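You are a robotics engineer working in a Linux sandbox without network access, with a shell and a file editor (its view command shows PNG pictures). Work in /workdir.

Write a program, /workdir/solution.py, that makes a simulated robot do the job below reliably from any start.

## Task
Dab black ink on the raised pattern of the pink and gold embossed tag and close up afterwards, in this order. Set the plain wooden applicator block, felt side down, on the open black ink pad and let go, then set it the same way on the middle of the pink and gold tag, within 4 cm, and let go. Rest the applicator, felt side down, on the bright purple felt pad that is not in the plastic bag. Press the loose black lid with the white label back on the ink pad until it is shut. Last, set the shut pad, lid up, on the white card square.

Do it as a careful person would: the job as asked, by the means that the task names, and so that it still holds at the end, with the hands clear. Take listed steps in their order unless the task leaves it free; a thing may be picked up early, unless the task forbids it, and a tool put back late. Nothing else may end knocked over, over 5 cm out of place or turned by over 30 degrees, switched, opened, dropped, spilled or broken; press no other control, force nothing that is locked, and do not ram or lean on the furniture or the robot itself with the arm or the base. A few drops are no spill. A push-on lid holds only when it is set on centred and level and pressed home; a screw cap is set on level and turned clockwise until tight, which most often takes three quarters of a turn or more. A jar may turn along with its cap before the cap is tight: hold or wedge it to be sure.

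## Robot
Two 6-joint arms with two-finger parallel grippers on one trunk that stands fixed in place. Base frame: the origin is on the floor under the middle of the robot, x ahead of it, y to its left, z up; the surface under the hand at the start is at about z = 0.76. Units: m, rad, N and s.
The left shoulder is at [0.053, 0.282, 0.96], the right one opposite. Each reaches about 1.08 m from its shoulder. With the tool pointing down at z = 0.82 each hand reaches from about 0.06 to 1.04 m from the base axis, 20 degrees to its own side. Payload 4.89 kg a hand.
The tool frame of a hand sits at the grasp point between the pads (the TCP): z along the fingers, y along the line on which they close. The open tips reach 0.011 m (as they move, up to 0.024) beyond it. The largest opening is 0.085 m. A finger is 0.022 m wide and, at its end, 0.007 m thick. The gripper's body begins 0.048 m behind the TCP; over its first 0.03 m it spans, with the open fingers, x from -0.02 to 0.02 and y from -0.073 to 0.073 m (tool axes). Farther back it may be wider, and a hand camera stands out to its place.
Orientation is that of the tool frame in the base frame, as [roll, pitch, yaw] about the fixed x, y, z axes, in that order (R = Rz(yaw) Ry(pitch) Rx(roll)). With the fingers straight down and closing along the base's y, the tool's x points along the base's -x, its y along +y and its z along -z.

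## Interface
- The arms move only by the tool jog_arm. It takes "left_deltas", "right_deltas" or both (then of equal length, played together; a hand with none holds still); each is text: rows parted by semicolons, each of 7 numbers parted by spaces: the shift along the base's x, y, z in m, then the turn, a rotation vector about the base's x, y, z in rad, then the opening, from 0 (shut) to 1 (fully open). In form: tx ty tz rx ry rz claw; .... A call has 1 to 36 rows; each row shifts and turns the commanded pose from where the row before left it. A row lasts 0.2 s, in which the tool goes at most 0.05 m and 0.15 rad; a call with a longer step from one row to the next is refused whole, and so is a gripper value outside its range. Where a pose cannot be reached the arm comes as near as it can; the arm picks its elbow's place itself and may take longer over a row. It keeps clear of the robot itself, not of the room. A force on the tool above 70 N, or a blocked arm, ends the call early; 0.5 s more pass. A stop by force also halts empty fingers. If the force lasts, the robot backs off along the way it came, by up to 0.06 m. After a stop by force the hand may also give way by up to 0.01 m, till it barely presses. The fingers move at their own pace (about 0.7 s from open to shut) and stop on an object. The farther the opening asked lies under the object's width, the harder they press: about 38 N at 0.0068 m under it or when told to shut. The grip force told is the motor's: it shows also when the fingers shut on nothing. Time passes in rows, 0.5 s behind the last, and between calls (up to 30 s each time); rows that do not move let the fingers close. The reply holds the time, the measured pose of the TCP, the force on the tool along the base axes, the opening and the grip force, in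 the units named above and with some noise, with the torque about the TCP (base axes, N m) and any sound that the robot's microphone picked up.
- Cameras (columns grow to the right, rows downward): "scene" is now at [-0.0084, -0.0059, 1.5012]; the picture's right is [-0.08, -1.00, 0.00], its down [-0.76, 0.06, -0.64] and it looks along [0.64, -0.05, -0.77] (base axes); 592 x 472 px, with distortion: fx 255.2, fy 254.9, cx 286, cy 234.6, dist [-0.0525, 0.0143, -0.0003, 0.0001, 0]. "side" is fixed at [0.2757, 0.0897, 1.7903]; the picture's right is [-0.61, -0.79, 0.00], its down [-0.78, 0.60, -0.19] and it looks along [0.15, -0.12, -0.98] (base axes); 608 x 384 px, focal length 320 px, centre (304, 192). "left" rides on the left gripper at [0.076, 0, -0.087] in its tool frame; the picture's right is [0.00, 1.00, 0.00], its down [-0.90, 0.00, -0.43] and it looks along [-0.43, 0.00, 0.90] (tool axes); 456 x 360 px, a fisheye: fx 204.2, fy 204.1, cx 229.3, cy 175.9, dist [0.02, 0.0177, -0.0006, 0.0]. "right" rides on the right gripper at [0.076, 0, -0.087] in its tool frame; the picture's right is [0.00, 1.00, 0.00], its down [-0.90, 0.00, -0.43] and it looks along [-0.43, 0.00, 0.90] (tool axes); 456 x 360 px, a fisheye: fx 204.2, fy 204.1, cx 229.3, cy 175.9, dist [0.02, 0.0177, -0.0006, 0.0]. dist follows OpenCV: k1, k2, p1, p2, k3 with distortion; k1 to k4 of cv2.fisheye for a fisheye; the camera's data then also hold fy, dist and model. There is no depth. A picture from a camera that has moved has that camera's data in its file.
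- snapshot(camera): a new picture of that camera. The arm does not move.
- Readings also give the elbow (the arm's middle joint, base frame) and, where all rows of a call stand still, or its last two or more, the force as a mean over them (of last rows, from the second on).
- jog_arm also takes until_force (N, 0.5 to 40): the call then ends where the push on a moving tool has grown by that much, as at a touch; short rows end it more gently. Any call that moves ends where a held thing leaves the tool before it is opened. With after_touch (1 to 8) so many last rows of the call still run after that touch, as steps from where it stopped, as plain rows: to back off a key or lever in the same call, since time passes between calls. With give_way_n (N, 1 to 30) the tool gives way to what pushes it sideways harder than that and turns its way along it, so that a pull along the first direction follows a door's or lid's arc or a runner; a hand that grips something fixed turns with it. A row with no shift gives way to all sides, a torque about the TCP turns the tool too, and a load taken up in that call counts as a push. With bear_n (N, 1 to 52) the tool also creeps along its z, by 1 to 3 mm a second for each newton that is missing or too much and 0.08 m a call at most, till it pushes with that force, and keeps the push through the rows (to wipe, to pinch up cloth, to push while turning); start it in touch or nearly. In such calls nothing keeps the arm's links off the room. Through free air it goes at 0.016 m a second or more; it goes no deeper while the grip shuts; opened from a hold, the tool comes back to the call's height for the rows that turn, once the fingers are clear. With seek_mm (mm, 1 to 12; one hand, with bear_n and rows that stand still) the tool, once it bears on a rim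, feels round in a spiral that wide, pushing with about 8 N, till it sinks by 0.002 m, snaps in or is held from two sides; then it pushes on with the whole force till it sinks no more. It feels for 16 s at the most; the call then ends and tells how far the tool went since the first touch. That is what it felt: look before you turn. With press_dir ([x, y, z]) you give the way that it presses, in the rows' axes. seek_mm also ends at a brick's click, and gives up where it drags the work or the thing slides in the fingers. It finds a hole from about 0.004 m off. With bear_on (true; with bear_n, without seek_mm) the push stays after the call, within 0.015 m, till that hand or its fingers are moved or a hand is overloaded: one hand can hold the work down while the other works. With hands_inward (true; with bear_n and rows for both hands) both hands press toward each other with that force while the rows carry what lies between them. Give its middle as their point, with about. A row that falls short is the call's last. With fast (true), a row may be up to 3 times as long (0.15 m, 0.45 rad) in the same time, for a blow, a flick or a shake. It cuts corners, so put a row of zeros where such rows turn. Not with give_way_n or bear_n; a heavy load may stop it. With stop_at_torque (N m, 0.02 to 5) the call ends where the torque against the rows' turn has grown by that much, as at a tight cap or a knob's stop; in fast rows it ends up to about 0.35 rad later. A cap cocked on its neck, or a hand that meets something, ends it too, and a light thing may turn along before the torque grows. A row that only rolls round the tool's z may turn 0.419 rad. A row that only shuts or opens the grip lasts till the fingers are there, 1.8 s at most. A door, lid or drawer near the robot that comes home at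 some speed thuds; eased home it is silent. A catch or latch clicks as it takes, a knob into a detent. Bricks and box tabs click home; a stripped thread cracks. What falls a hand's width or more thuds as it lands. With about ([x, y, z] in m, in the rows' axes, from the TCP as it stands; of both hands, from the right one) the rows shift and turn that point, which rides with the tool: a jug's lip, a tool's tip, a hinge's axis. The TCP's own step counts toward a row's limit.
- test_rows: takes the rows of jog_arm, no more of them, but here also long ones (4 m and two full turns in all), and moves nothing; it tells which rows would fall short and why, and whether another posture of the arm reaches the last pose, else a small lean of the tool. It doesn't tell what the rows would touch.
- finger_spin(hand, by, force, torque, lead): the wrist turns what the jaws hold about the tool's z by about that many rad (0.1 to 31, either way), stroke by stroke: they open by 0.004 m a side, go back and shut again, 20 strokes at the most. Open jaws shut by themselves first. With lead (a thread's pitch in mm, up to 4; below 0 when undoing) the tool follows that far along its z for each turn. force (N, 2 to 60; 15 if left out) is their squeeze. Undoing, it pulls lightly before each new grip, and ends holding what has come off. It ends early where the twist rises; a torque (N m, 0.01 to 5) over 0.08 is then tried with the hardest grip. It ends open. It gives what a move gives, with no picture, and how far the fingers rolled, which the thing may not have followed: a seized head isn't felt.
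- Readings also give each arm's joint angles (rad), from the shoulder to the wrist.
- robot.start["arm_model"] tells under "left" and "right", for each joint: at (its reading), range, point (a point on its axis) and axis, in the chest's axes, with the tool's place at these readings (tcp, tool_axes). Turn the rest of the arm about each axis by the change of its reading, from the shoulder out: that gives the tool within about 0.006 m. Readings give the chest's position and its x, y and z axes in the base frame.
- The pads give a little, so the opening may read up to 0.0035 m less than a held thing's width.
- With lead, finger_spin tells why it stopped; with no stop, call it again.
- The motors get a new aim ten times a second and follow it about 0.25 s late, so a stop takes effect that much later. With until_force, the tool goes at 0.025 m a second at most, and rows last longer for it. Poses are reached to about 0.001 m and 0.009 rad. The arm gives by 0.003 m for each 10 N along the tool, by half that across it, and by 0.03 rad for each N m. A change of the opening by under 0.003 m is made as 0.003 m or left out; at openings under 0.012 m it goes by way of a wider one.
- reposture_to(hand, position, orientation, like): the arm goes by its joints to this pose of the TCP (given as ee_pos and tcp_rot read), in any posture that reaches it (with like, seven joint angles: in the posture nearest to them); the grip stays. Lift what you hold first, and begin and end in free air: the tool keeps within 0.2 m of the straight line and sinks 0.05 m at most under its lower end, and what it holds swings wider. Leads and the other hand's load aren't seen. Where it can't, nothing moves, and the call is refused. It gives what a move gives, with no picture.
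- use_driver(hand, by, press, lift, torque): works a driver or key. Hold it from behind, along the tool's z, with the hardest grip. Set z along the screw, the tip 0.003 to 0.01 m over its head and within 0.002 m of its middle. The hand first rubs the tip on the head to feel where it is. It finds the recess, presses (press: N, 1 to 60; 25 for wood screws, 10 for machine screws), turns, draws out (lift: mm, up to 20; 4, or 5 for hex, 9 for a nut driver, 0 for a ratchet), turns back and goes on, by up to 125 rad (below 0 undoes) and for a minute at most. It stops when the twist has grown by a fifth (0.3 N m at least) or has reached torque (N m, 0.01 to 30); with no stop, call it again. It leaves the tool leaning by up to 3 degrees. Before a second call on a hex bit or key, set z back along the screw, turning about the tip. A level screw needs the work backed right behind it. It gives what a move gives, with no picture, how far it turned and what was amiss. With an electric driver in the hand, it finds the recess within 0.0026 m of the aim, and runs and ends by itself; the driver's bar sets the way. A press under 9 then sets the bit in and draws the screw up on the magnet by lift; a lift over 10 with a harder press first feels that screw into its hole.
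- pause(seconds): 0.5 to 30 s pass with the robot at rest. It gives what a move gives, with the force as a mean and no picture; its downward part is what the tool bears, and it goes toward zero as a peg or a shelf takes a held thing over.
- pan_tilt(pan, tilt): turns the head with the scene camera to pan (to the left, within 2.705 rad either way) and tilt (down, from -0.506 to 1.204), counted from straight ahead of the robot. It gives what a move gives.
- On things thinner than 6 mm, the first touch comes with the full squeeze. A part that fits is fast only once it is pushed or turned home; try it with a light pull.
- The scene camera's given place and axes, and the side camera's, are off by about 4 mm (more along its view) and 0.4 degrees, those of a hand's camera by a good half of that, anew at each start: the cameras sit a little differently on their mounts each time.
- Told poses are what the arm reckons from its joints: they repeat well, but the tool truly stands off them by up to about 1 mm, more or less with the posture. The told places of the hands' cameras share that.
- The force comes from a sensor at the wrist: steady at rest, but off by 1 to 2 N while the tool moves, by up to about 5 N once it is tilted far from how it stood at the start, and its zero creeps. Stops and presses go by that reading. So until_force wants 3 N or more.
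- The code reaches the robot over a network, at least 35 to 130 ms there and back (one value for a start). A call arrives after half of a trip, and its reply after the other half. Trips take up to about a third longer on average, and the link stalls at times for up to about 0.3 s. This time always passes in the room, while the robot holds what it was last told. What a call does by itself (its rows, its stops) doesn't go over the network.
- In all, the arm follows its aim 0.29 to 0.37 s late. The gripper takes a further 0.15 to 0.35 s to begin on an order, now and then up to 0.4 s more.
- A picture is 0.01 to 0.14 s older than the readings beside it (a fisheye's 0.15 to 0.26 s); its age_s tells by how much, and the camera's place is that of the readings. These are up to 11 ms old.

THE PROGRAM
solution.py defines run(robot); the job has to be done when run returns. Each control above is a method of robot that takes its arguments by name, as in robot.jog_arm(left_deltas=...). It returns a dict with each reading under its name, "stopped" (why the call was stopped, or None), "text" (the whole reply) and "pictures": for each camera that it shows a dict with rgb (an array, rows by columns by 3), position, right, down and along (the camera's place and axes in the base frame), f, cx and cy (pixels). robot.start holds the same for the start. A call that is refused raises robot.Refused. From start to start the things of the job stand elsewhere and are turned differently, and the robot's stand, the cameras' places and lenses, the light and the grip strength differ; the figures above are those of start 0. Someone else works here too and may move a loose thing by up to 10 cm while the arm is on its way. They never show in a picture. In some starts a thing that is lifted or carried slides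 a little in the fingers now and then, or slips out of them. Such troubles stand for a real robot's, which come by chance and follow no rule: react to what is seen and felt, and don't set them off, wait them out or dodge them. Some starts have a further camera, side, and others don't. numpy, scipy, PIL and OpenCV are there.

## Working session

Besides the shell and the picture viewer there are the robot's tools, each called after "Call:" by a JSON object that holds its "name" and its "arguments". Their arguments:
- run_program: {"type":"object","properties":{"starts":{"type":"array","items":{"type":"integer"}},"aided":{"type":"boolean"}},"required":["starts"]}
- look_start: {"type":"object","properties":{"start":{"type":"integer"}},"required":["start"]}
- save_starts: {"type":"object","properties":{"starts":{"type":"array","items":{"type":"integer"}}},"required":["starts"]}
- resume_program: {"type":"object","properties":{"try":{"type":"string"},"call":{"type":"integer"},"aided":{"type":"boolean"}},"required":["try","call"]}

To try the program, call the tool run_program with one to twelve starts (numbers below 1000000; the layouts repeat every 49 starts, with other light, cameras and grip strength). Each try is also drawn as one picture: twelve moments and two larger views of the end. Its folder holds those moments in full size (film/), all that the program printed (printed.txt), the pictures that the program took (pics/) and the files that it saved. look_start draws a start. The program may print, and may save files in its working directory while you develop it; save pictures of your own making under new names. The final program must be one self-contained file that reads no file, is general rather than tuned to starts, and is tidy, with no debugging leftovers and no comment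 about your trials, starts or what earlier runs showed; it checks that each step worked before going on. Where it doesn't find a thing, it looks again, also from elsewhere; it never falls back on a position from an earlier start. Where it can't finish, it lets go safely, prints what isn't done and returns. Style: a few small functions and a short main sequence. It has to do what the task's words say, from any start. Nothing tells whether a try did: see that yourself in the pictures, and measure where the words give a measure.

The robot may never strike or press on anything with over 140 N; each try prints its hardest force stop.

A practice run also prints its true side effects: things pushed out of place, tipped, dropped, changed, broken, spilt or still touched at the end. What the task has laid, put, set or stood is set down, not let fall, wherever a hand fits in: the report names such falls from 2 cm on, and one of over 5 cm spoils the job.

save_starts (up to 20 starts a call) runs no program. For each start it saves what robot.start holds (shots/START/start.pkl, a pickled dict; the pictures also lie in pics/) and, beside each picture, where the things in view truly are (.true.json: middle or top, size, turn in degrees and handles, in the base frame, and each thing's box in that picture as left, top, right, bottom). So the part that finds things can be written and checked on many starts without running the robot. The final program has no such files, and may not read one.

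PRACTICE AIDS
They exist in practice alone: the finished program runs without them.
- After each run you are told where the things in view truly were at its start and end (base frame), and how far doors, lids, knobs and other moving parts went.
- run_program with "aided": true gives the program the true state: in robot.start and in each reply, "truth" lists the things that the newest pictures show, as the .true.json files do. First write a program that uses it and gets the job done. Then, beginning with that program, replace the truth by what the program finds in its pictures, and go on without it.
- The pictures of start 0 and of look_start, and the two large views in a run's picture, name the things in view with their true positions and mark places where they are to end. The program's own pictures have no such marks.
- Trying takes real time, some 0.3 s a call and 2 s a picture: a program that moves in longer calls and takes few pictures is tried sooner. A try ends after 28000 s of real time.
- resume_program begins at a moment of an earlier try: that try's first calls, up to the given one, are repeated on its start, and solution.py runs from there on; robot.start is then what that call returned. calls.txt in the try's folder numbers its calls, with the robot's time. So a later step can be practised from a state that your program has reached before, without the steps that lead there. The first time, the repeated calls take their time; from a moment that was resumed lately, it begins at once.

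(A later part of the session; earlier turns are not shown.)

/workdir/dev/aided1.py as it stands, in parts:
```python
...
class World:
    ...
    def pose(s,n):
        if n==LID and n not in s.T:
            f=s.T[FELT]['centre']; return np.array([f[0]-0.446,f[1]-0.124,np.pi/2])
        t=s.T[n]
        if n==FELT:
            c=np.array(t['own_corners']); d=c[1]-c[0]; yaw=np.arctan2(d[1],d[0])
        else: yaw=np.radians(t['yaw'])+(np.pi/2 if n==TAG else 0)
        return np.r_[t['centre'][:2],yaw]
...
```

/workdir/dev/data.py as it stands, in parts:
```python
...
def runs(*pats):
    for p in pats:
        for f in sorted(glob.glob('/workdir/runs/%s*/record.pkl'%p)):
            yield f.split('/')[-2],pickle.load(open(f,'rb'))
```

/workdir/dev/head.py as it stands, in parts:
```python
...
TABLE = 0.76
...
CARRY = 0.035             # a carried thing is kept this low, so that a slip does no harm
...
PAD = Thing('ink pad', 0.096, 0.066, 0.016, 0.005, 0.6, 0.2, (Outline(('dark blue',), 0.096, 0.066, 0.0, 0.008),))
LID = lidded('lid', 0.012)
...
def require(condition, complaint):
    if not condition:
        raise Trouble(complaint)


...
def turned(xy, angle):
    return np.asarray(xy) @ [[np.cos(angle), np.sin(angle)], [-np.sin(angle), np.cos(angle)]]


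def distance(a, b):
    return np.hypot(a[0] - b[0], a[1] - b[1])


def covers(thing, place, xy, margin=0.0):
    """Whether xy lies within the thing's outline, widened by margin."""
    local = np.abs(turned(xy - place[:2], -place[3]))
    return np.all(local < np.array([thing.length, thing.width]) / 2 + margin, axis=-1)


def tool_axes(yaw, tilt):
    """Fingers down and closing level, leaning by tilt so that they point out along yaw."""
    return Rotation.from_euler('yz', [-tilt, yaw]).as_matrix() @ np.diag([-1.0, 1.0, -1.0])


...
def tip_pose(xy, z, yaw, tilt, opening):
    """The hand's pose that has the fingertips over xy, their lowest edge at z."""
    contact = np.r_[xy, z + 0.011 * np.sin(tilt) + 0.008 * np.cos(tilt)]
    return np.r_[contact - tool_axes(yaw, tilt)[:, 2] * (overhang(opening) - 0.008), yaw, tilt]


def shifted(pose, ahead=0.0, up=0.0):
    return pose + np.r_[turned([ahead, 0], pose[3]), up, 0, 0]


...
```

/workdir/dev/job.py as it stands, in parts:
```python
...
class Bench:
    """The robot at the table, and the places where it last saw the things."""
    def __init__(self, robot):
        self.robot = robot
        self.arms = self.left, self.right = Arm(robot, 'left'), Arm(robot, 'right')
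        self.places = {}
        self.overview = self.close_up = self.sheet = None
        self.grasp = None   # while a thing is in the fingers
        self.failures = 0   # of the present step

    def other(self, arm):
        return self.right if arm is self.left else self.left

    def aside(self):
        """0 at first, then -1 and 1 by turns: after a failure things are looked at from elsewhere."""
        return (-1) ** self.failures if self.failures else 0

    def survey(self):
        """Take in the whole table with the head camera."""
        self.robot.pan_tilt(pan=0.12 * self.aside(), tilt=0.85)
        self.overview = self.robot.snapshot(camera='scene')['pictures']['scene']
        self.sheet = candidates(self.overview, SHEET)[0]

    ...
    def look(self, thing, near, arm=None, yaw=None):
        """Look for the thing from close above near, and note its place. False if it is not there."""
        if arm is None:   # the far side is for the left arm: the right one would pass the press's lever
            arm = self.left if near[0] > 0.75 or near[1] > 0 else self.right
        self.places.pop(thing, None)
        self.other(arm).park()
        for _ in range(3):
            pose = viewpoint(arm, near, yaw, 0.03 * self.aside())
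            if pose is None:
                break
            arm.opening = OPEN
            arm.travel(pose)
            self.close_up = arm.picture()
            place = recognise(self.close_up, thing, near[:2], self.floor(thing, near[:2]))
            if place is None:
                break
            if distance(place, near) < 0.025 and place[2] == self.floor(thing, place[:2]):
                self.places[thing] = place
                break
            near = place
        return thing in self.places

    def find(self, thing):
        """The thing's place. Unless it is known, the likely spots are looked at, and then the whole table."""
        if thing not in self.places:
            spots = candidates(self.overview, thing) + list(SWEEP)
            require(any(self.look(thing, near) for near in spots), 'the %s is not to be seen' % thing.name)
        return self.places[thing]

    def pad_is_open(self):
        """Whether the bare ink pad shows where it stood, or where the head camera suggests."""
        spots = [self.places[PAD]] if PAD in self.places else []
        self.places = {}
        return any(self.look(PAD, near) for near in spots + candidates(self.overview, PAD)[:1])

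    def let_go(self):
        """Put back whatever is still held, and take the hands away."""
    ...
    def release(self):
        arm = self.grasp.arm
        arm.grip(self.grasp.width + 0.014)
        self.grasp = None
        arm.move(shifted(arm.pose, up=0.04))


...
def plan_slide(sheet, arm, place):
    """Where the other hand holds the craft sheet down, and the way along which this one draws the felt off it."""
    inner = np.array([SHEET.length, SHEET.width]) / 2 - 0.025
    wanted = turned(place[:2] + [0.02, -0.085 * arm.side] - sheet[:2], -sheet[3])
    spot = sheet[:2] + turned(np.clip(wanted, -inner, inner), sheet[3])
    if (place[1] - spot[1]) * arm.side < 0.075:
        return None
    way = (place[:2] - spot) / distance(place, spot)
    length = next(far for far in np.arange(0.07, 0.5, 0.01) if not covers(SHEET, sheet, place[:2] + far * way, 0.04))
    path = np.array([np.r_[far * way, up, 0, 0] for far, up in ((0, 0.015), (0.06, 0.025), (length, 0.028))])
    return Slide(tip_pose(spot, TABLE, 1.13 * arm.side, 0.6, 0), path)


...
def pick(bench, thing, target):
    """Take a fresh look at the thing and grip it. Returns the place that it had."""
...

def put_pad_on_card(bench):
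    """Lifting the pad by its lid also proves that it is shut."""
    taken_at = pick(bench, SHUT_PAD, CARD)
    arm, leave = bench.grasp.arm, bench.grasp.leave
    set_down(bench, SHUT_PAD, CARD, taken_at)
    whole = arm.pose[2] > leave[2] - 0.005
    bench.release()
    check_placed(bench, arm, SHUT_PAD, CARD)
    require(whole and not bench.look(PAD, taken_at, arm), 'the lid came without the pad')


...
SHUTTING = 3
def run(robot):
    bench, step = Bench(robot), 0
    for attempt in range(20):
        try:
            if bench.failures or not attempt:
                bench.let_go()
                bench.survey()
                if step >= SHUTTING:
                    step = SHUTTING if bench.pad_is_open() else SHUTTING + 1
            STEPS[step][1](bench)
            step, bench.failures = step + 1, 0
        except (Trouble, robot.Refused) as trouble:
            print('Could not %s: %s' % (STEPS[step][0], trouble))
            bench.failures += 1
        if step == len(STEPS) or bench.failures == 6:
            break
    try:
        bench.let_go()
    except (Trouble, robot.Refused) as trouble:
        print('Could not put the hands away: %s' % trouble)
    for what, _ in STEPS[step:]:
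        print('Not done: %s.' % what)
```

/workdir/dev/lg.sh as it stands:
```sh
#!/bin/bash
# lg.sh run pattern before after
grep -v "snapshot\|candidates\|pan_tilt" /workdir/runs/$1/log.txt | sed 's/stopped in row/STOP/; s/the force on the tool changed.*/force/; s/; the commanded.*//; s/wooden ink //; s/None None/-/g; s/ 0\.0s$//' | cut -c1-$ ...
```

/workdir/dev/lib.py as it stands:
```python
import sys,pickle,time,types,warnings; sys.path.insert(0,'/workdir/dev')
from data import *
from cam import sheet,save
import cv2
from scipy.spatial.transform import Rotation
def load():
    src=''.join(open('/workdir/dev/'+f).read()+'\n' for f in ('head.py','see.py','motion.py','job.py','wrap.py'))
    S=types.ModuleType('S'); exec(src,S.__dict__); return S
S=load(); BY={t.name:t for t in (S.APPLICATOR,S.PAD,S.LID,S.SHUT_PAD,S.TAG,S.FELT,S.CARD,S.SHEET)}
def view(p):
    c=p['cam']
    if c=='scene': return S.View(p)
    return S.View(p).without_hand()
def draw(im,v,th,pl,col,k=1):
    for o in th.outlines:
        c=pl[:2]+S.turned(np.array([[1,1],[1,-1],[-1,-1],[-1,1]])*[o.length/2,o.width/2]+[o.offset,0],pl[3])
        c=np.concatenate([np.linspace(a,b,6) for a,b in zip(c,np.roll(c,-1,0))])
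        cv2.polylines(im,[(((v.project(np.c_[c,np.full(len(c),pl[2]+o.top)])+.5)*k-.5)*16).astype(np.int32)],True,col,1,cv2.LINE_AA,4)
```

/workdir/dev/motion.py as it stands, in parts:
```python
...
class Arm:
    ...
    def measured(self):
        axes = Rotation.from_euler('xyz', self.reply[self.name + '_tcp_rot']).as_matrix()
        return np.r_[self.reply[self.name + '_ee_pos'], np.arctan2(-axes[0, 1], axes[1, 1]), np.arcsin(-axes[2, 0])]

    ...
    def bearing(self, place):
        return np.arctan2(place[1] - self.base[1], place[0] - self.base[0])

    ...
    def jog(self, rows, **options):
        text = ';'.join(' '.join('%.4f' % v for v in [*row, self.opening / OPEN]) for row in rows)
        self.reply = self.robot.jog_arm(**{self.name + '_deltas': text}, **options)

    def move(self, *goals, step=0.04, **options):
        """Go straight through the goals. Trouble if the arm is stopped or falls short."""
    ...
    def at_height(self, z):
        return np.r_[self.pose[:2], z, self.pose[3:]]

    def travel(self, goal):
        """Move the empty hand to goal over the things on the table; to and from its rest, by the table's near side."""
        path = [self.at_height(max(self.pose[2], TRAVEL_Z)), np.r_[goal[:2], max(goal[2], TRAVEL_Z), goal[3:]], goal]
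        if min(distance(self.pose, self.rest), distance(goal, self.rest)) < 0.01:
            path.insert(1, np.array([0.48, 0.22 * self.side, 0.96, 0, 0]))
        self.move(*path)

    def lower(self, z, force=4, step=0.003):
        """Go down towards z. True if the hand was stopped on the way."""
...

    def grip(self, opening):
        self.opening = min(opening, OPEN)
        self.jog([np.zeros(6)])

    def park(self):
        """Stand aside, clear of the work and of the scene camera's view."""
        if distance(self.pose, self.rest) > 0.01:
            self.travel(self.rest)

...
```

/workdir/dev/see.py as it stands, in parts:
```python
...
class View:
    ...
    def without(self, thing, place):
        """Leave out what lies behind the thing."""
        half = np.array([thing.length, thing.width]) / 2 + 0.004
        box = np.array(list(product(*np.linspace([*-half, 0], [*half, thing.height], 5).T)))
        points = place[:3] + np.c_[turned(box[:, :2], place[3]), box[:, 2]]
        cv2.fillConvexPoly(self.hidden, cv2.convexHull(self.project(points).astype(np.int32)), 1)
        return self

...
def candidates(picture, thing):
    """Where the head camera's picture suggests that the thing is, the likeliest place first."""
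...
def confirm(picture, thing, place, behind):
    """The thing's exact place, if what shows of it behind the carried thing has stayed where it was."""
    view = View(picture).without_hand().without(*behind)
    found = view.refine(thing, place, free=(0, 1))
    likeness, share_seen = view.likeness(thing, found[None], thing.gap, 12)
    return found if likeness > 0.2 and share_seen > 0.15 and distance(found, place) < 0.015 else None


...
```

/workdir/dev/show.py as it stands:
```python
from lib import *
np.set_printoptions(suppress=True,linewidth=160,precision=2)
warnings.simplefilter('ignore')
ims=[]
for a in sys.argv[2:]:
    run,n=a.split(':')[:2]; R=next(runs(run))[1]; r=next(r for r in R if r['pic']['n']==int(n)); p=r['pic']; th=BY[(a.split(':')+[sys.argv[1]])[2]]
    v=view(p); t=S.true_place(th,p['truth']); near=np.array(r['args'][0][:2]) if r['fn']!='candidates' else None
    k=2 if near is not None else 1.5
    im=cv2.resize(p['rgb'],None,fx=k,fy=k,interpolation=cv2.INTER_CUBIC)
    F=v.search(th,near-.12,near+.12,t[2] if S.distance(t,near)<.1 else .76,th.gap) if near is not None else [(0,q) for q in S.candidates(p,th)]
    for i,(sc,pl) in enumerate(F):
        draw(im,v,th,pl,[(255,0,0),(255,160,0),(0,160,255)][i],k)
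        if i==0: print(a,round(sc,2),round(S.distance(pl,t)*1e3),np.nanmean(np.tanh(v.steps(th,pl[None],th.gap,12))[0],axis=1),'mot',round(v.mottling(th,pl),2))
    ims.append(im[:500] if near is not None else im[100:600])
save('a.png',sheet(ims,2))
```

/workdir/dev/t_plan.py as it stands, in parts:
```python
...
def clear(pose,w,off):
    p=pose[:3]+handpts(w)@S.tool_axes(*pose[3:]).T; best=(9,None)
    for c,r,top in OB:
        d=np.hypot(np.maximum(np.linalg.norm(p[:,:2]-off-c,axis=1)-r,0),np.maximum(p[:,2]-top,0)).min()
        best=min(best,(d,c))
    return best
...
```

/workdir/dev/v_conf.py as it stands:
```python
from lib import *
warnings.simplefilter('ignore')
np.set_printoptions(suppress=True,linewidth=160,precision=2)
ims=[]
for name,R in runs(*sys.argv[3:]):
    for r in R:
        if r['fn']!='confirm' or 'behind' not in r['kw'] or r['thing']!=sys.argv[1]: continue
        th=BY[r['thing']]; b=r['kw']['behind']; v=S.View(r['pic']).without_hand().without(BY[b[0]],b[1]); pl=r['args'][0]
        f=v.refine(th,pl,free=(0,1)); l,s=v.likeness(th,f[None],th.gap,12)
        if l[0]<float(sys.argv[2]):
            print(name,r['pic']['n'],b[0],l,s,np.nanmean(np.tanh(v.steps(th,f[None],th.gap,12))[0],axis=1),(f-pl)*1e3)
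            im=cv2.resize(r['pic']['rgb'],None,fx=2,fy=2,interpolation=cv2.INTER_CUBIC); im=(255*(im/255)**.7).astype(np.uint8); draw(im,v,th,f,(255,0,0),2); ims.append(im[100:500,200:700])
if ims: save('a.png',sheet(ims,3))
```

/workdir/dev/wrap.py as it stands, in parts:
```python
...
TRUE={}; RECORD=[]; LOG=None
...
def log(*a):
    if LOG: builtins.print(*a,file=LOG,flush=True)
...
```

```bash
cd /workdir/dev; W=170 M=1 ./lg.sh 025_start153 "PRINT" 8 42; echo; M=1 ./lg.sh 025_start150 "MOVED fluted\|MOVED embossing powder" 6 2
```

```text
67 r 9  t 167.3 [0.421, 0.0188, 0.8798] [90.3 -0. ] [0.2, 0.5, 0.1] 0.0851
   recognise lid [0.4212, 0.0015, 0.76, 4.7144] true [0.42, 0.0, 0.76, -1.571] err 1.9 mm 0.1 deg 1.4s
   PLAN lid ink pad right 0.066 [4.210e-01 1.000e-03 7.800e-01 1.573e+00 0.000e+00] [ 0.586 -0.111  0.796  0.694  0.   ] 3.14 None
69 r 4  t 170.9 [0.4206, 0.0015, 0.8105] [90.3 -0. ] [-0.1, 0.0, 0.1] 0.08
70 r 7 5 t 173.0 [0.421, 0.0018, 0.7802] [90.3  0.1] [-0.3, 0.3, 0.1] 0.08
71 r 1  t 174.5 [0.421, 0.0018, 0.7803] [90.2 -0. ] [-0.4, 0.3, 0.1] 0.0659
72 r 11  t 177.3 [0.5893, -0.0871, 0.8155] [44.1 -0.1] [-0.2, 0.4, 0.3] 0.0573 STOP 11 (right hand): the held thing left the tool
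   MOVED ink pad lid [0.421, 0.0, 0.766] -90.0 -> [0.55, -0.066, 0.775] -132.0 16 None
PRINT Could not shut the ink pad: STOP 11 (right hand): the held thing left the tool
73 r 1  t 178.6 [0.5894, -0.0872, 0.8154] [44.  -0.1] [-0.5, 0.4, 0.2] 0.08
74 r 2  t 179.8 [0.589, -0.0871, 0.8552] [44. -0.] [0.4, 0.1, -0.1] 0.08
75 r 17  t 183.9 [0.3601, -0.5198, 0.9995] [ 0.1 -0. ] [0.2, 0.3, -0.1] 0.08
78 r 16  t 189.8 [0.6181, -0.1267, 0.8801] [30.5 -0. ] [-0.5, 0.3, -0.1] 0.0851
   recognise ink pad [0.5821, -0.1101, 0.76, 0.8149] true [0.584, -0.112, 0.76, -2.443] err 2.6 mm 6.7 deg 0.2s
80 r 4  t 193.0 [0.5716, -0.0693, 0.8796] [37.3  0.1] [0.1, 0.0, 0.0] 0.0851
   recognise lid [0.5528, -0.0639, 0.76, 3.9804] true [0.55, -0.066, 0.76, -2.304] err 3.5 mm 0.1 deg 1.4s
   PLAN lid ink pad right 0.066 [ 0.553 -0.064  0.78   0.839  0.   ] [ 0.582 -0.11   0.796  0.815  0.   ] 3.14 None 2.8s
82 r 4  t 196.1 [0.6173, -0.1166, 0.8797] [46.8  0.1] [-0.4, 0.3, 0.1] 0.0851
   recognise ink pad None true [0.584, -0.112, 0.76, -2.443]  0.2s
PRINT Could not shut the ink pad: the ink pad is gone
84 r 17  t 200.6 [0.3599, -0.5191, 0.9995] [-0.1 -0. ] [0.2, 0.5, 0.0] 0.0851
87 l 26  t 208.4 [0.9554, -0.0975, 0.8786] [-31.9  34.2] [1.0, 2.5, 1.8] 0.0848
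   recognise ink pad None true [0.584, -0.112, 0.76, -2.443]  0.3s
89 l 26  t 216.1 [0.3593, 0.5201, 0.9987] [-0.6  0.2] [0.0, -0.5, 0.6] 0.0848
90 r 17  t 220.2 [0.5287, -0.0233, 0.88] [37.1 -0. ] [-0.4, -0.2, 0.3] 0.0851
   recognise shut ink pad [0.5514, -0.0643, 0.76, 3.9861] true [0.584, -0.112, 0.76, -2.443] err 57.7 mm 8.4 deg 1.5s
92 r 8  t 224.3 [0.4782, -0.2531, 0.8796] [18.   0.1] [0.3, 0.8, -0.3] 0.0851
   recognise card [0.4839, -0.2942, 0.76, 1.2328] true [0.482, -0.294, 0.76, -1.92] err 1.9 mm 0.6 deg 0.1s
   PLAN shut ink pad card right 0.066 [ 0.551 -0.064  0.789  0.844  0.   ] [ 0.484 -0.294  0.791 -0.338  0.   ] 1.57 None 3.1s
94 r 8  t 226.9 [0.5424, -0.0291, 0.8799] [48.6 -0.4] [-0.2, -0.2, -0.1] 0.0851
   recognise shut ink pad [0.5511, -0.064, 0.76, 3.9882] true [0.584, -0.112, 0.76, -2.443] err 58.2 mm 8.5 deg 1.6s
   PLAN shut ink pad card right 0.066 [ 0.551 -0.064  0.789  0.847  0.   ] [ 0.484 -0.294  0.791 -0.338  0.   ] 1.57 None
96 r 4  t 230.6 [0.5507, -0.0639, 0.8195] [48.5 -0.1] [0.2, 0.2, 0.2] 0.08
97 r 7 5 t 232.8 [0.5512, -0.0638, 0.7895] [48.5 -0.1] [0.1, 0.3, 0.0] 0.08
98 r 1  t 234.5 [0.5524, -0.0636, 0.7952] [48.4  0.3] [1.0, 0.2, 11.8] 0.056
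   MOVED black ink pad [0.584, -0.112, 0.768] -140.0 -> [0.576, -0.104, 0.768] -140.0 0 None
   MOVED ink pad lid [0.55, -0.066, 0.775] -132.0 -> [0.547, -0.059, 0.775] -137.0 16 None
PRINT Could not set the ink pad on the card: the grip missed the shut ink pad
99 r 1  t 236.7 [0.5523, -0.0635, 0.7956] [48.4  0.3] [-0.3, -0.1, -0.2] 0.0803
100 r 2  t 237.8 [0.551, -0.0635, 0.8293] [48.4  0.2] [0.2, -0.1, -0.5] 0.0803
101 r 19  t 242.4 [0.3594, -0.5195, 1.0002] [ 0.1 -0.1] [-0.5, 0.3, 0.3] 0.0803
104 l 23  t 249.6 [0.9401, 0.2166, 0.8788] [-11.5  -0.3] [0.5, -0.2, 0.4] 0.0848
   recognise ink pad None true [0.576, -0.104, 0.76, -2.443]  0.3s
106 l 23  t 256.8 [0.3599, 0.5199, 0.9991] [-0.6 -0.1] [0.1, 0.5, 0.9] 0.0848
107 r 16  t 260.9 [0.5635, -0.0619, 0.8796] [38.1 -0. ] [-0.6, 0.1, 0.0] 0.0851
   recognise shut ink pad [0.5482, -0.058, 0.76, 3.9368] true [0.576, -0.104, 0.76, -2.443] err 53.8 mm 5.6 deg 1.6s
109 r 9  t 265.4 [0.4961, -0.3082, 0.8799] [18.1  0.2] [0.2, 0.2, -0.4] 0.0851
   recognise card [0.4836, -0.2946, 0.76, 1.2343] true [0.482, -0.294, 0.76, -1.92] err 1.7 mm 0.7 deg 0.1s
   PLAN shut ink pad card right 0.066 [ 0.548 -0.058  0.789  0.795  0.   ] [ 0.484 -0.295  0.791 -0.337  0.   ] 1.57 None 3.4s
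111 r 9  t 268.4 [0.5833, -0.0642, 0.8796] [45.8 -0.1] [-0.4, -0.2, 0.4] 0.0851
   recognise shut ink pad [0.5504, -0.06, 0.76, 3.9041] true [0.576, -0.104, 0.76, -2.443] err 50.9 mm 3.7 deg 1.5s

24 l 36  t 67.8 [0.7157, 0.2823, 0.8121] [-27.8   0.1] [0.2, -0.1, -0.3] 0.036
   MOVED applicator [0.722, 0.248, 0.788] -27.0 -> [0.714, 0.283, 0.794] -27.0 0 None
   MOVED stained craft sheet [0.748, 0.127, 0.763] None -> [0.748, 0.127, 0.76] - 0.76
   MOVED speckled grey felt pad [0.827, 0.246, 0.765] None -> [0.827, 0.246, 0.762] - 0.762
25 l 36  t 75.8 [0.7082, 0.3155, 0.8198] [-27.8   0.1] [0.7, 0.0, -0.2] 0.036
   MOVED applicator [0.714, 0.283, 0.794] -27.0 -> [0.707, 0.316, 0.802] -27.0 0 None
   MOVED fluted lid [0.671, 0.339, 0.78] -120.0 -> [0.667, 0.343, 0.78] -116.0 0 None
   MOVED embossing powder jar [0.671, 0.339, 0.771] -120.0 -> [0.667, 0.343, 0.771] -116.0 0 None
26 r 25  t 81.5 [0.3593, -0.5195, 0.9994] [-0.2 -0. ] [-0.3, 0.3, -0.2] 0.0
```

```bash
cd /workdir/dev; python3 v_conf.py "tag" 0.5 025; grep "confirm tag" ../runs/025_start15[14]/log.txt
```

```text
../runs/025_start151/log.txt:   confirm tag None true [0.475, 0.4, 0.76, 2.897]  0.1s
../runs/025_start151/log.txt:   confirm tag None true [0.475, 0.4, 0.76, 2.897]  0.1s
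../runs/025_start154/log.txt:   confirm tag None true [0.392, 0.363, 0.76, 2.967]  0.1s
../runs/025_start154/log.txt:   confirm tag None true [0.392, 0.363, 0.76, 2.967]  0.1s
```

View /workdir/dev/a.png

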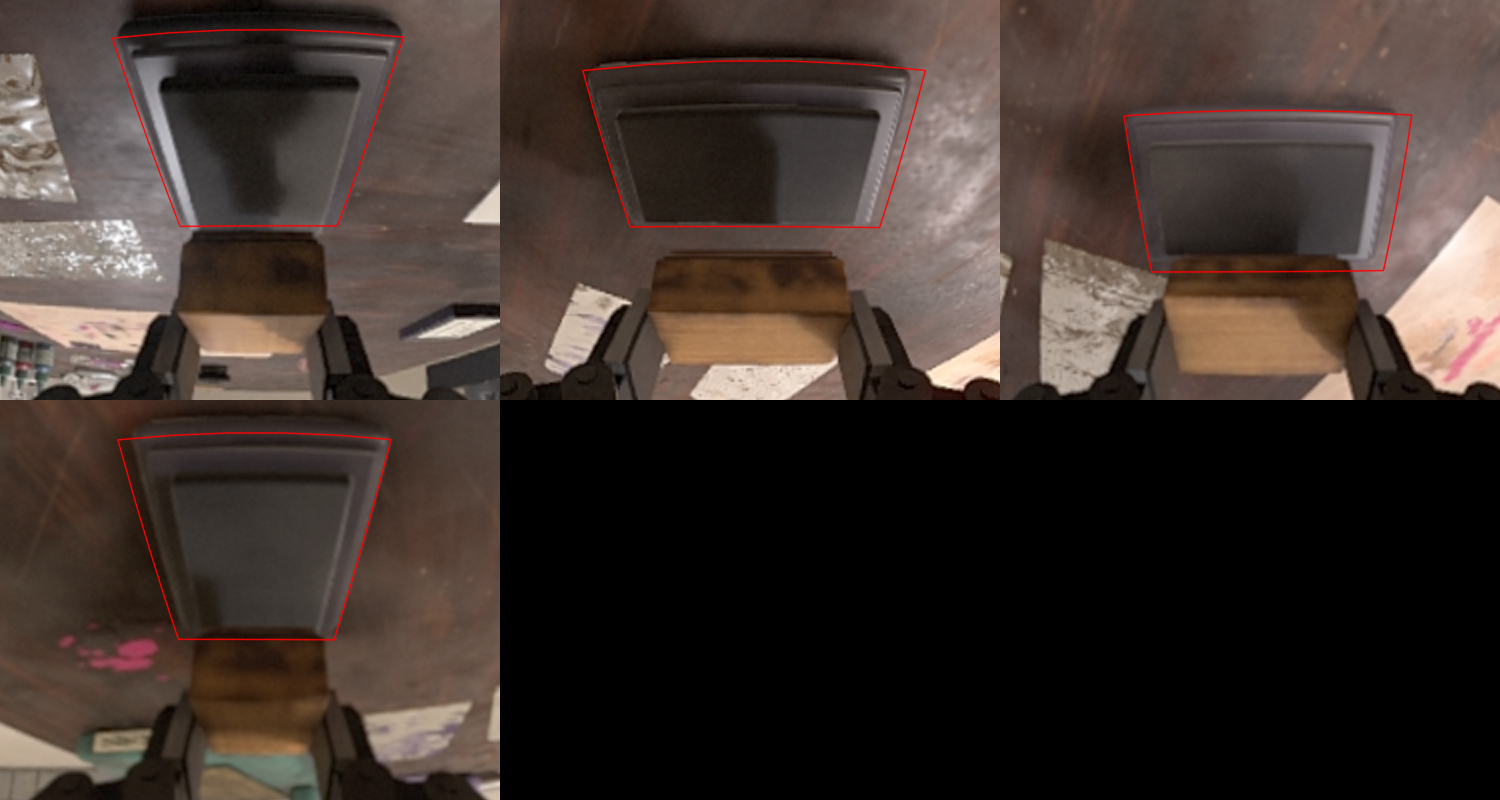

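```bash
cd /workdir/dev; sed -i 's/if l\[0\]<float(sys.argv\[2\]):/if l[0]<float(sys.argv[2]) or r["out"] is None:/' v_conf.py; python3 v_conf.py "tag" 0.5 025; cp a.png b.png; python3 show.py lid 025_start153:79 025_start153:83 >/dev/null; python3 -c "
import cv2,numpy as np
a=cv2.imread('a.png'); b=cv2.imread('b.png'); b=b[:400,:1500]; a=cv2.resize(a,(1500,int(a.shape[0]*1500/a.shape[1]))); cv2.imwrite('a.png',np.vstack([b,a]))"
```

```text
025_start151 32 applicator [0.61] [0.46] [0.22 0.72  nan 0.65 0.95 0.95  nan 0.95] [18.04 -2.79  0.    0.  ]
025_start151 51 applicator [0.61] [0.46] [0.21 0.73  nan 0.68 0.94 0.94  nan 0.96] [17.43 -0.77  0.    0.  ]
025_start154 39 applicator [0.62] [0.46] [0.43 0.44  nan 0.75 0.84 0.91  nan 0.92] [15.54 -1.61  0.    0.  ]
025_start154 58 applicator [0.52] [0.46] [0.17 0.4   nan 0.74 0.81 0.93  nan 0.93] [17.3  -1.47  0.    0.  ]
```

View /workdir/dev/a.png

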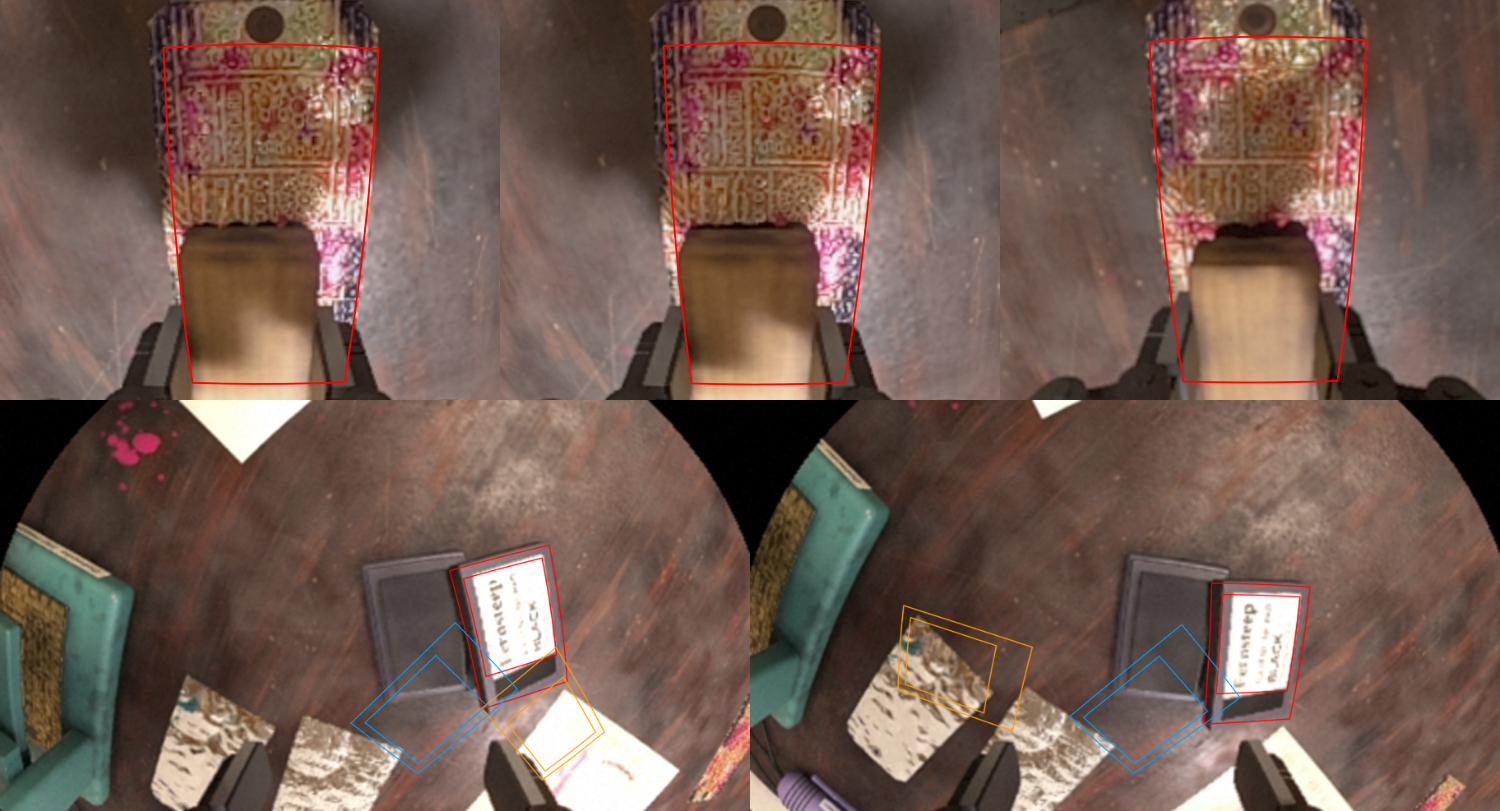

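```bash
cd /workdir/dev; python3 - <<'E'
h=open('head.py').read()
h=h.replace('''def tool_axes(''','''def footprint(thing, place, margin=0.0):
    """A grid of points over the thing's outline, widened by margin."""
    half = np.array([thing.length, thing.width]) / 2 + margin
    return place[:2] + turned(list(product(*np.linspace(-half, half, 5).T)), place[3])


def tool_axes(''')
open('head.py','w').write(h)
s=open('see.py').read()
a=s.index("        half = np.array([thing.length, thing.width]) / 2 + 0.004"); b=s.index("        cv2.fillConvexPoly")
s=s[:a]+"""        points = np.vstack([np.insert(footprint(thing, place, 0.004), 2, place[2] + up, axis=1) for up in (0, thing.height)])
"""+s[b:]
s=s.replace("distance(found, place) < 0.015 else None","distance(found, place) < 0.005 + 2 * thing.gap else None")
open('see.py','w').write(s)
j=open('job.py').read()
j=j.replace("""        self.places = {}
        self.overview""","""        self.places, self.last_seen = {}, {}   # places holds only what is taken to be still true
        self.overview""")
j=j.replace("""    def aside(self):""","""    def arm_for(self, near):
        \"\"\"The far side is for the left arm: the right one would pass the press's lever.\"\"\"
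        return self.left if near[0] > 0.75 or near[1] > 0 else self.right

    def aside(self):""")
j=j.replace("""        if arm is None:   # the far side is for the left arm: the right one would pass the press's lever
            arm = self.left if near[0] > 0.75 or near[1] > 0 else self.right
""","""        arm = arm or self.arm_for(near)
""")
j=j.replace("                self.places[thing] = place\n","                self.places[thing] = self.last_seen[thing] = place\n")
j=j.replace("""        spots = [self.places[PAD]] if PAD in self.places else []
        self.places = {}
        return any(self.look(PAD, near) for near in spots + candidates(self.overview, PAD)[:1])
""","""        return any(self.look(PAD, near) for near in [self.last_seen[PAD]] + candidates(self.overview, PAD)[:1])
""")
j=j.replace("""        self.robot.pan_tilt(pan=0.12 * self.aside(), tilt=0.85)
""","""        self.robot.pan_tilt(pan=0.12 * self.aside(), tilt=0.85)
""")
j=j.replace("""    path = np.array([np.r_[far * way, up, 0, 0] for far, up in ((0, 0.015), (0.06, 0.025), (length, 0.028))])
""","""    stages = (0, 0.015), (min(0.06, length - 0.04), 0.025), (length - 0.03, 0.028), (length, CARRY)
    path = np.array([np.r_[far * way, up, 0, 0] for far, up in stages])
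""")
j=j.replace('''def put_pad_on_card(bench):''','''def free_lid(bench):
    """If the lid has fallen against the ink pad, draw it away under the fingertips."""
    lid, pad = bench.find(LID), bench.last_seen[PAD]
    if distance(lid, pad) < 0.012 or not covers(PAD, pad, footprint(LID, lid), 0.012).any():
        return
    way = (lid[:2] - pad[:2]) / distance(lid, pad)
    length = next(far for far in np.arange(0, 0.2, 0.005) if not covers(PAD, pad, footprint(LID, lid) + far * way, 0.03).any())
    arm = bench.arm_for(lid)
    bench.other(arm).park()
    del bench.places[LID]
    arm.opening = 0
    arm.travel(tip_pose(lid[:2] + 0.018 * way, TABLE + 0.04, arm.bearing(lid), 0, 0))
    require(arm.lower(arm.pose[2] - 0.035, force=3.5, step=0.002), 'the hand missed the lid')
    arm.drag(length * way)
    arm.move(shifted(arm.pose, up=0.04))
    bench.look(LID, lid[:2] + length * way, arm)


def put_pad_on_card(bench):''')
j=j.replace("""                if step >= SHUTTING:
                    step = SHUTTING if bench.pad_is_open() else SHUTTING + 1
""","""                if step >= SHUTTING:
                    bench.places.clear()
                    if step == SHUTTING:
                        free_lid(bench)
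                    step = SHUTTING if bench.pad_is_open() else SHUTTING + 1
""")
open('job.py','w').write(j)
m=open('motion.py').read()
m=m.replace('''    def grip(self, opening):''','''    def drag(self, shift):
        """Shift the hand over the table while it bears lightly on what is under it."""
        count = min(36, int(np.linalg.norm(shift) / 0.003) + 1)
        self.jog([np.r_[shift / count, 0, 0, 0, 0]] * count, bear_n=4)
        self.pose = self.measured()

    def grip(self, opening):''')
open('motion.py','w').write(m)
E
cat > exp_drop.py <<'E'

def job(robot):
    bench=Bench(robot); bench.survey()
    cases=[(0.0,0.05,0.1),(0.07,0.0,0.0),(0.0,0.025,0.0),(0.04,-0.04,0.4),(-0.03,0.005,0.1),(0.0,-0.062,0.0),(0.085,0.01,0),(0.006,0.005,0.05)]
    for ox,oy,oyaw in cases:
        try:
            taken=pick(bench,LID,PAD); arm,width,take,leave,turn,_=bench.grasp
            h=take[2]-taken[2]+TABLE+CARRY; pad=bench.places[PAD]
            arm.move(arm.at_height(h),np.r_[leave[:2]+turned([ox,oy],pad[3]),h,leave[3]+oyaw,leave[4]],step=0.025)
            bench.release(); bench.let_go(); bench.survey(); bench.places.clear()
            f=lambda: [(TRUE[n]['centre'],TRUE[n].get('yaw'),TRUE[n].get('tilt')) for n in ('ink pad lid','black ink pad')]
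            log('CASE',ox,oy,oyaw,f())
            free_lid(bench); log('CASE after',f(),bench.pad_is_open())
        except Trouble as t:
            log('CASE trouble',t); bench.let_go(); bench.survey(); bench.places.clear()
    bench.let_go()
E
cat head.py see.py motion.py job.py wrap.py exp_drop.py > ../solution.py; python3 -m py_compile ../solution.py
```

```text
(no output)
```

Call:
{"name": "run_program", "arguments": {"starts": [148], "aided": true}}

```text
start 148: the program ran to its end; ended at 1194 s after 431 calls; force stops 0; side effects: none; picture: runs/026_start148/film.png
truly, at the start (base frame, m): wooden ink applicator middle [0.937, 0.068, 0.773], turned 156.0 degrees; black ink pad middle [0.572, -0.227, 0.768], turned -23.0 degrees; inked embossed tag middle [0.352, 0.228, 0.761], turned -79.0 degrees; purple felt pad middle [0.866, 0.124, 0.761], its own corners [[0.841, 0.131, 0.761], [0.866, 0.103, 0.761], [0.886, 0.113, 0.761], [0.868, 0.147, 0.761]], 100% lying open; white mount board square middle [0.318, -0.231, 0.761], turned -133.0 degrees; press lever middle [0.818, -0.385, 0.997], turned to -0.0 degrees (shut 0.0, open 80.0); upper die middle [0.762, -0.385, 0.848], slid to -0.0 (shut 0.0, open 0.038); embossing press middle [0.77, -0.385, 0.837], turned -90.0 degrees; smooth foil tag middle [0.78, -0.211, 0.761], turned -94.0 degrees; stained craft sheet middle [0.698, 0.125, 0.76], its own corners [[0.552, 0.226, 0.76], [0.566, 0.006, 0.76], [0.844, 0.024, 0.76], [0.83, 0.244, 0.76]], 100% lying open; fluted lid middle [0.621, 0.339, 0.78], turned -120.0 degrees; embossed silver tag middle [0.755, -0.099, 0.761], turned -82.0 degrees; speckled grey felt pad middle [0.776, 0.245, 0.762], its own corners [[0.753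, 0.261, 0.761], [0.754, 0.232, 0.762], [0.798, 0.23, 0.762], [0.798, 0.258, 0.761]], 100% lying open; black felt pad middle [0.794, 0.208, 0.762], its own corners [[0.775, 0.223, 0.762], [0.775, 0.195, 0.762], [0.811, 0.192, 0.762], [0.817, 0.222, 0.762]], 100% lying open; green felt pad middle [0.744, 0.335, 0.77], its own corners [[0.723, 0.345, 0.766], [0.739, 0.313, 0.771], [0.764, 0.323, 0.774], [0.751, 0.357, 0.77]], 100% lying open; tan felt pad middle [0.74, 0.337, 0.767], its own corners [[0.722, 0.353, 0.763], [0.734, 0.316, 0.768], [0.757, 0.323, 0.771], [0.749, 0.359, 0.766]], 100% lying open
truly, at the end (base frame, m): wooden ink applicator middle [0.937, 0.068, 0.773], turned 156.0 degrees; black ink pad middle [0.572, -0.227, 0.768], turned -23.0 degrees; inked embossed tag middle [0.352, 0.228, 0.761], turned -79.0 degrees; purple felt pad middle [0.866, 0.124, 0.761], its own corners [[0.841, 0.131, 0.761], [0.866, 0.103, 0.761], [0.886, 0.113, 0.761], [0.868, 0.147, 0.761]], 100% lying open; white mount board square middle [0.318, -0.231, 0.761], turned -133.0 degrees; fluted lid middle [0.621, 0.339, 0.78], turned -120.0 degrees; ink pad lid middle [0.554, -0.27, 0.775], turned 161.0 degrees; embossing powder jar middle [0.621, 0.339, 0.771], turned -120.0 degrees; foil tape roll middle [0.706, 0.397, 0.768], turned -90.0 degrees
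truly, parts that move: press lever turns from 0 (shut) to 80 (open) degrees: -0 at the start, -0 to -0 on the way, -0 at the end; upper die slides from 0 (shut) to 38 (open) mm: -0 at the start, -0 to -0 on the way, -0 at the end; heat tool switch slides from 0 (shut) to 10 (open) mm: 0 at the start, 0 to 0 on the way, 0 at the end
```

```bash
cd /workdir/runs; grep "CASE" 026_start148/log.txt | cut -c1-200
```

```text
CASE 0.0 0.05 0.1 [([0.554, -0.27, 0.775], 161.0, 15), ([0.572, -0.227, 0.768], -23.0, 0)]
CASE trouble the lid is not to be seen
CASE trouble the lid is not to be seen
CASE trouble the lid is not to be seen
CASE trouble the lid is not to be seen
CASE trouble the lid is not to be seen
CASE trouble the lid is not to be seen
CASE trouble the lid is not to be seen
CASE trouble the lid is not to be seen
```

```bash
cd /workdir/dev; W=200 M=1 ./lg.sh 026_start148 "CASE" 0 8; grep -m2 "candidates lid" ../runs/026_start148/log.txt; python3 - <<'E'
from lib import *
R=next(runs('026'))[1]
print([(r['pic']['n'],r['fn'],r['thing'],round(S.distance(r['args'][0],r['true'])*1e3)) for r in R if r['fn']=='recognise'][:26])
E
```

```text
CASE 0.0 0.05 0.1 [([0.554, -0.27, 0.775], 161.0, 15), ([0.572, -0.227, 0.768], -23.0, 0)]
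22 l 26  t 52.0 [0.9437, -0.1116, 0.8799] [-30.8  41.3] [-0.7, 1.3, -1.1] 0.0851
   recognise lid None true [0.554, -0.27, 0.76, 2.81]  1.6s
24 l 26  t 59.6 [0.3595, 0.5196, 0.9995] [0.2 0.1] [0.1, -0.3, 0.0] 0.0851
25 r 15  t 63.7 [0.5834, -0.2642, 0.8799] [16.4  0. ] [-0.6, 0.5, -0.3] 0.0851
   recognise lid None true [0.554, -0.27, 0.76, 2.81]  1.6s
27 r 15  t 69.0 [0.3598, -0.5188, 0.9996] [-0.2  0.1] [-0.3, 0.2, -0.1] 0.0851
28 l 18  t 73.3 [0.686, 0.3778, 0.8803] [-4.  -0.1] [-0.1, -0.6, 0.1] 0.0851
   recognise lid None true [0.554, -0.27, 0.76, 2.81]  1.7s
   candidates lid [[0.4229, 0.0057, 0.76, 4.7043], [1.0162, -0.1553, 0.76, 1.136], [0.6659, 0.3814, 0.76, 0.5153]] true [0.42, 0.0, 0.76, 1.571] err 6.4 mm -0.5 deg 1.4s
   candidates lid [[1.0173, -0.1555, 0.76, 1.1847], [0.5641, -0.2701, 0.76, 2.7201], [0.666, 0.3787, 0.76, 0.5546]] true [0.554, -0.27, 0.76, 2.81] err 477.2 mm 86.9 deg 1.4s
[(5, 'recognise', 'lid', 6), (8, 'recognise', 'ink pad', 7), (10, 'recognise', 'ink pad', 3), (12, 'recognise', 'lid', 2), (23, 'recognise', 'lid', 477), (26, 'recognise', 'lid', 10), (29, 'recognise', 'lid', 658), (32, 'recognise', 'lid', 157), (34, 'recognise', 'lid', 229), (37, 'recognise', 'lid', 401), (39, 'recognise', 'lid', 590), (42, 'recognise', 'lid', 45), (44, 'recognise', 'lid', 173), (47, 'recognise', 'lid', 372), (49, 'recognise', 'lid', 571), (52, 'recognise', 'lid', 124), (54, 'recognise', 'lid', 283), (57, 'recognise', 'lid', 458), (59, 'recognise', 'lid', 340), (61, 'recognise', 'lid', 495), (63, 'recognise', 'lid', 423), (65, 'recognise', 'lid', 556), (67, 'recognise', 'lid', 521), (69, 'recognise', 'lid', 634), (74, 'recognise', 'lid', 477), (77, 'recognise', 'lid', 11)]
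```

```bash
cd /workdir/dev; python3 show.py lid 026_start148:26 026_start148:42 026_start148:23 026_start148:21
```

```text
026_start148:26 0.49 3 [ 0.95  0.98  0.96  0.9   0.62  0.91  0.52 -0.28] mot 0.84
026_start148:42 0.34 2 [ 0.98  0.98  0.89  0.35  0.91  0.97   nan -0.47] mot 0.48
026_start148:23 0.25 452 [0.36 0.27 0.18 0.05 0.96 0.66 0.47 0.11] mot 0.17
026_start148:21 0 477 [0.39 0.29 0.09 0.29 0.61 0.84 0.2  0.55] mot 0.03Traceback (most recent call last):
  File "/workdir/dev/show.py", line 15, in <module>
    save('a.png',sheet(ims,2))
                 ~~~~~^^^^^^^
  File "/workdir/dev/cam.py", line 25, in sheet
    return np.vstack([np.hstack(ims[i:i+n]) for i in range(0,len(ims),n)])
           ~~~~~~~~~^^^^^^^^^^^^^^^^^^^^^^^^^^^^^^^^^^^^^^^^^^^^^^^^^^^^^^
    return _nx.concatenate(arrs, 0, dtype=dtype, casting=casting)
           ~~~~~~~~~~~~~~~^^^^^^^^^^^^^^^^^^^^^^^^^^^^^^^^^^^^^^^
ValueError: all the input array dimensions except for the concatenation axis must match exactly, but along dimension 1, the array at index 0 has size 1824 and the array at index 1 has size 1800
```

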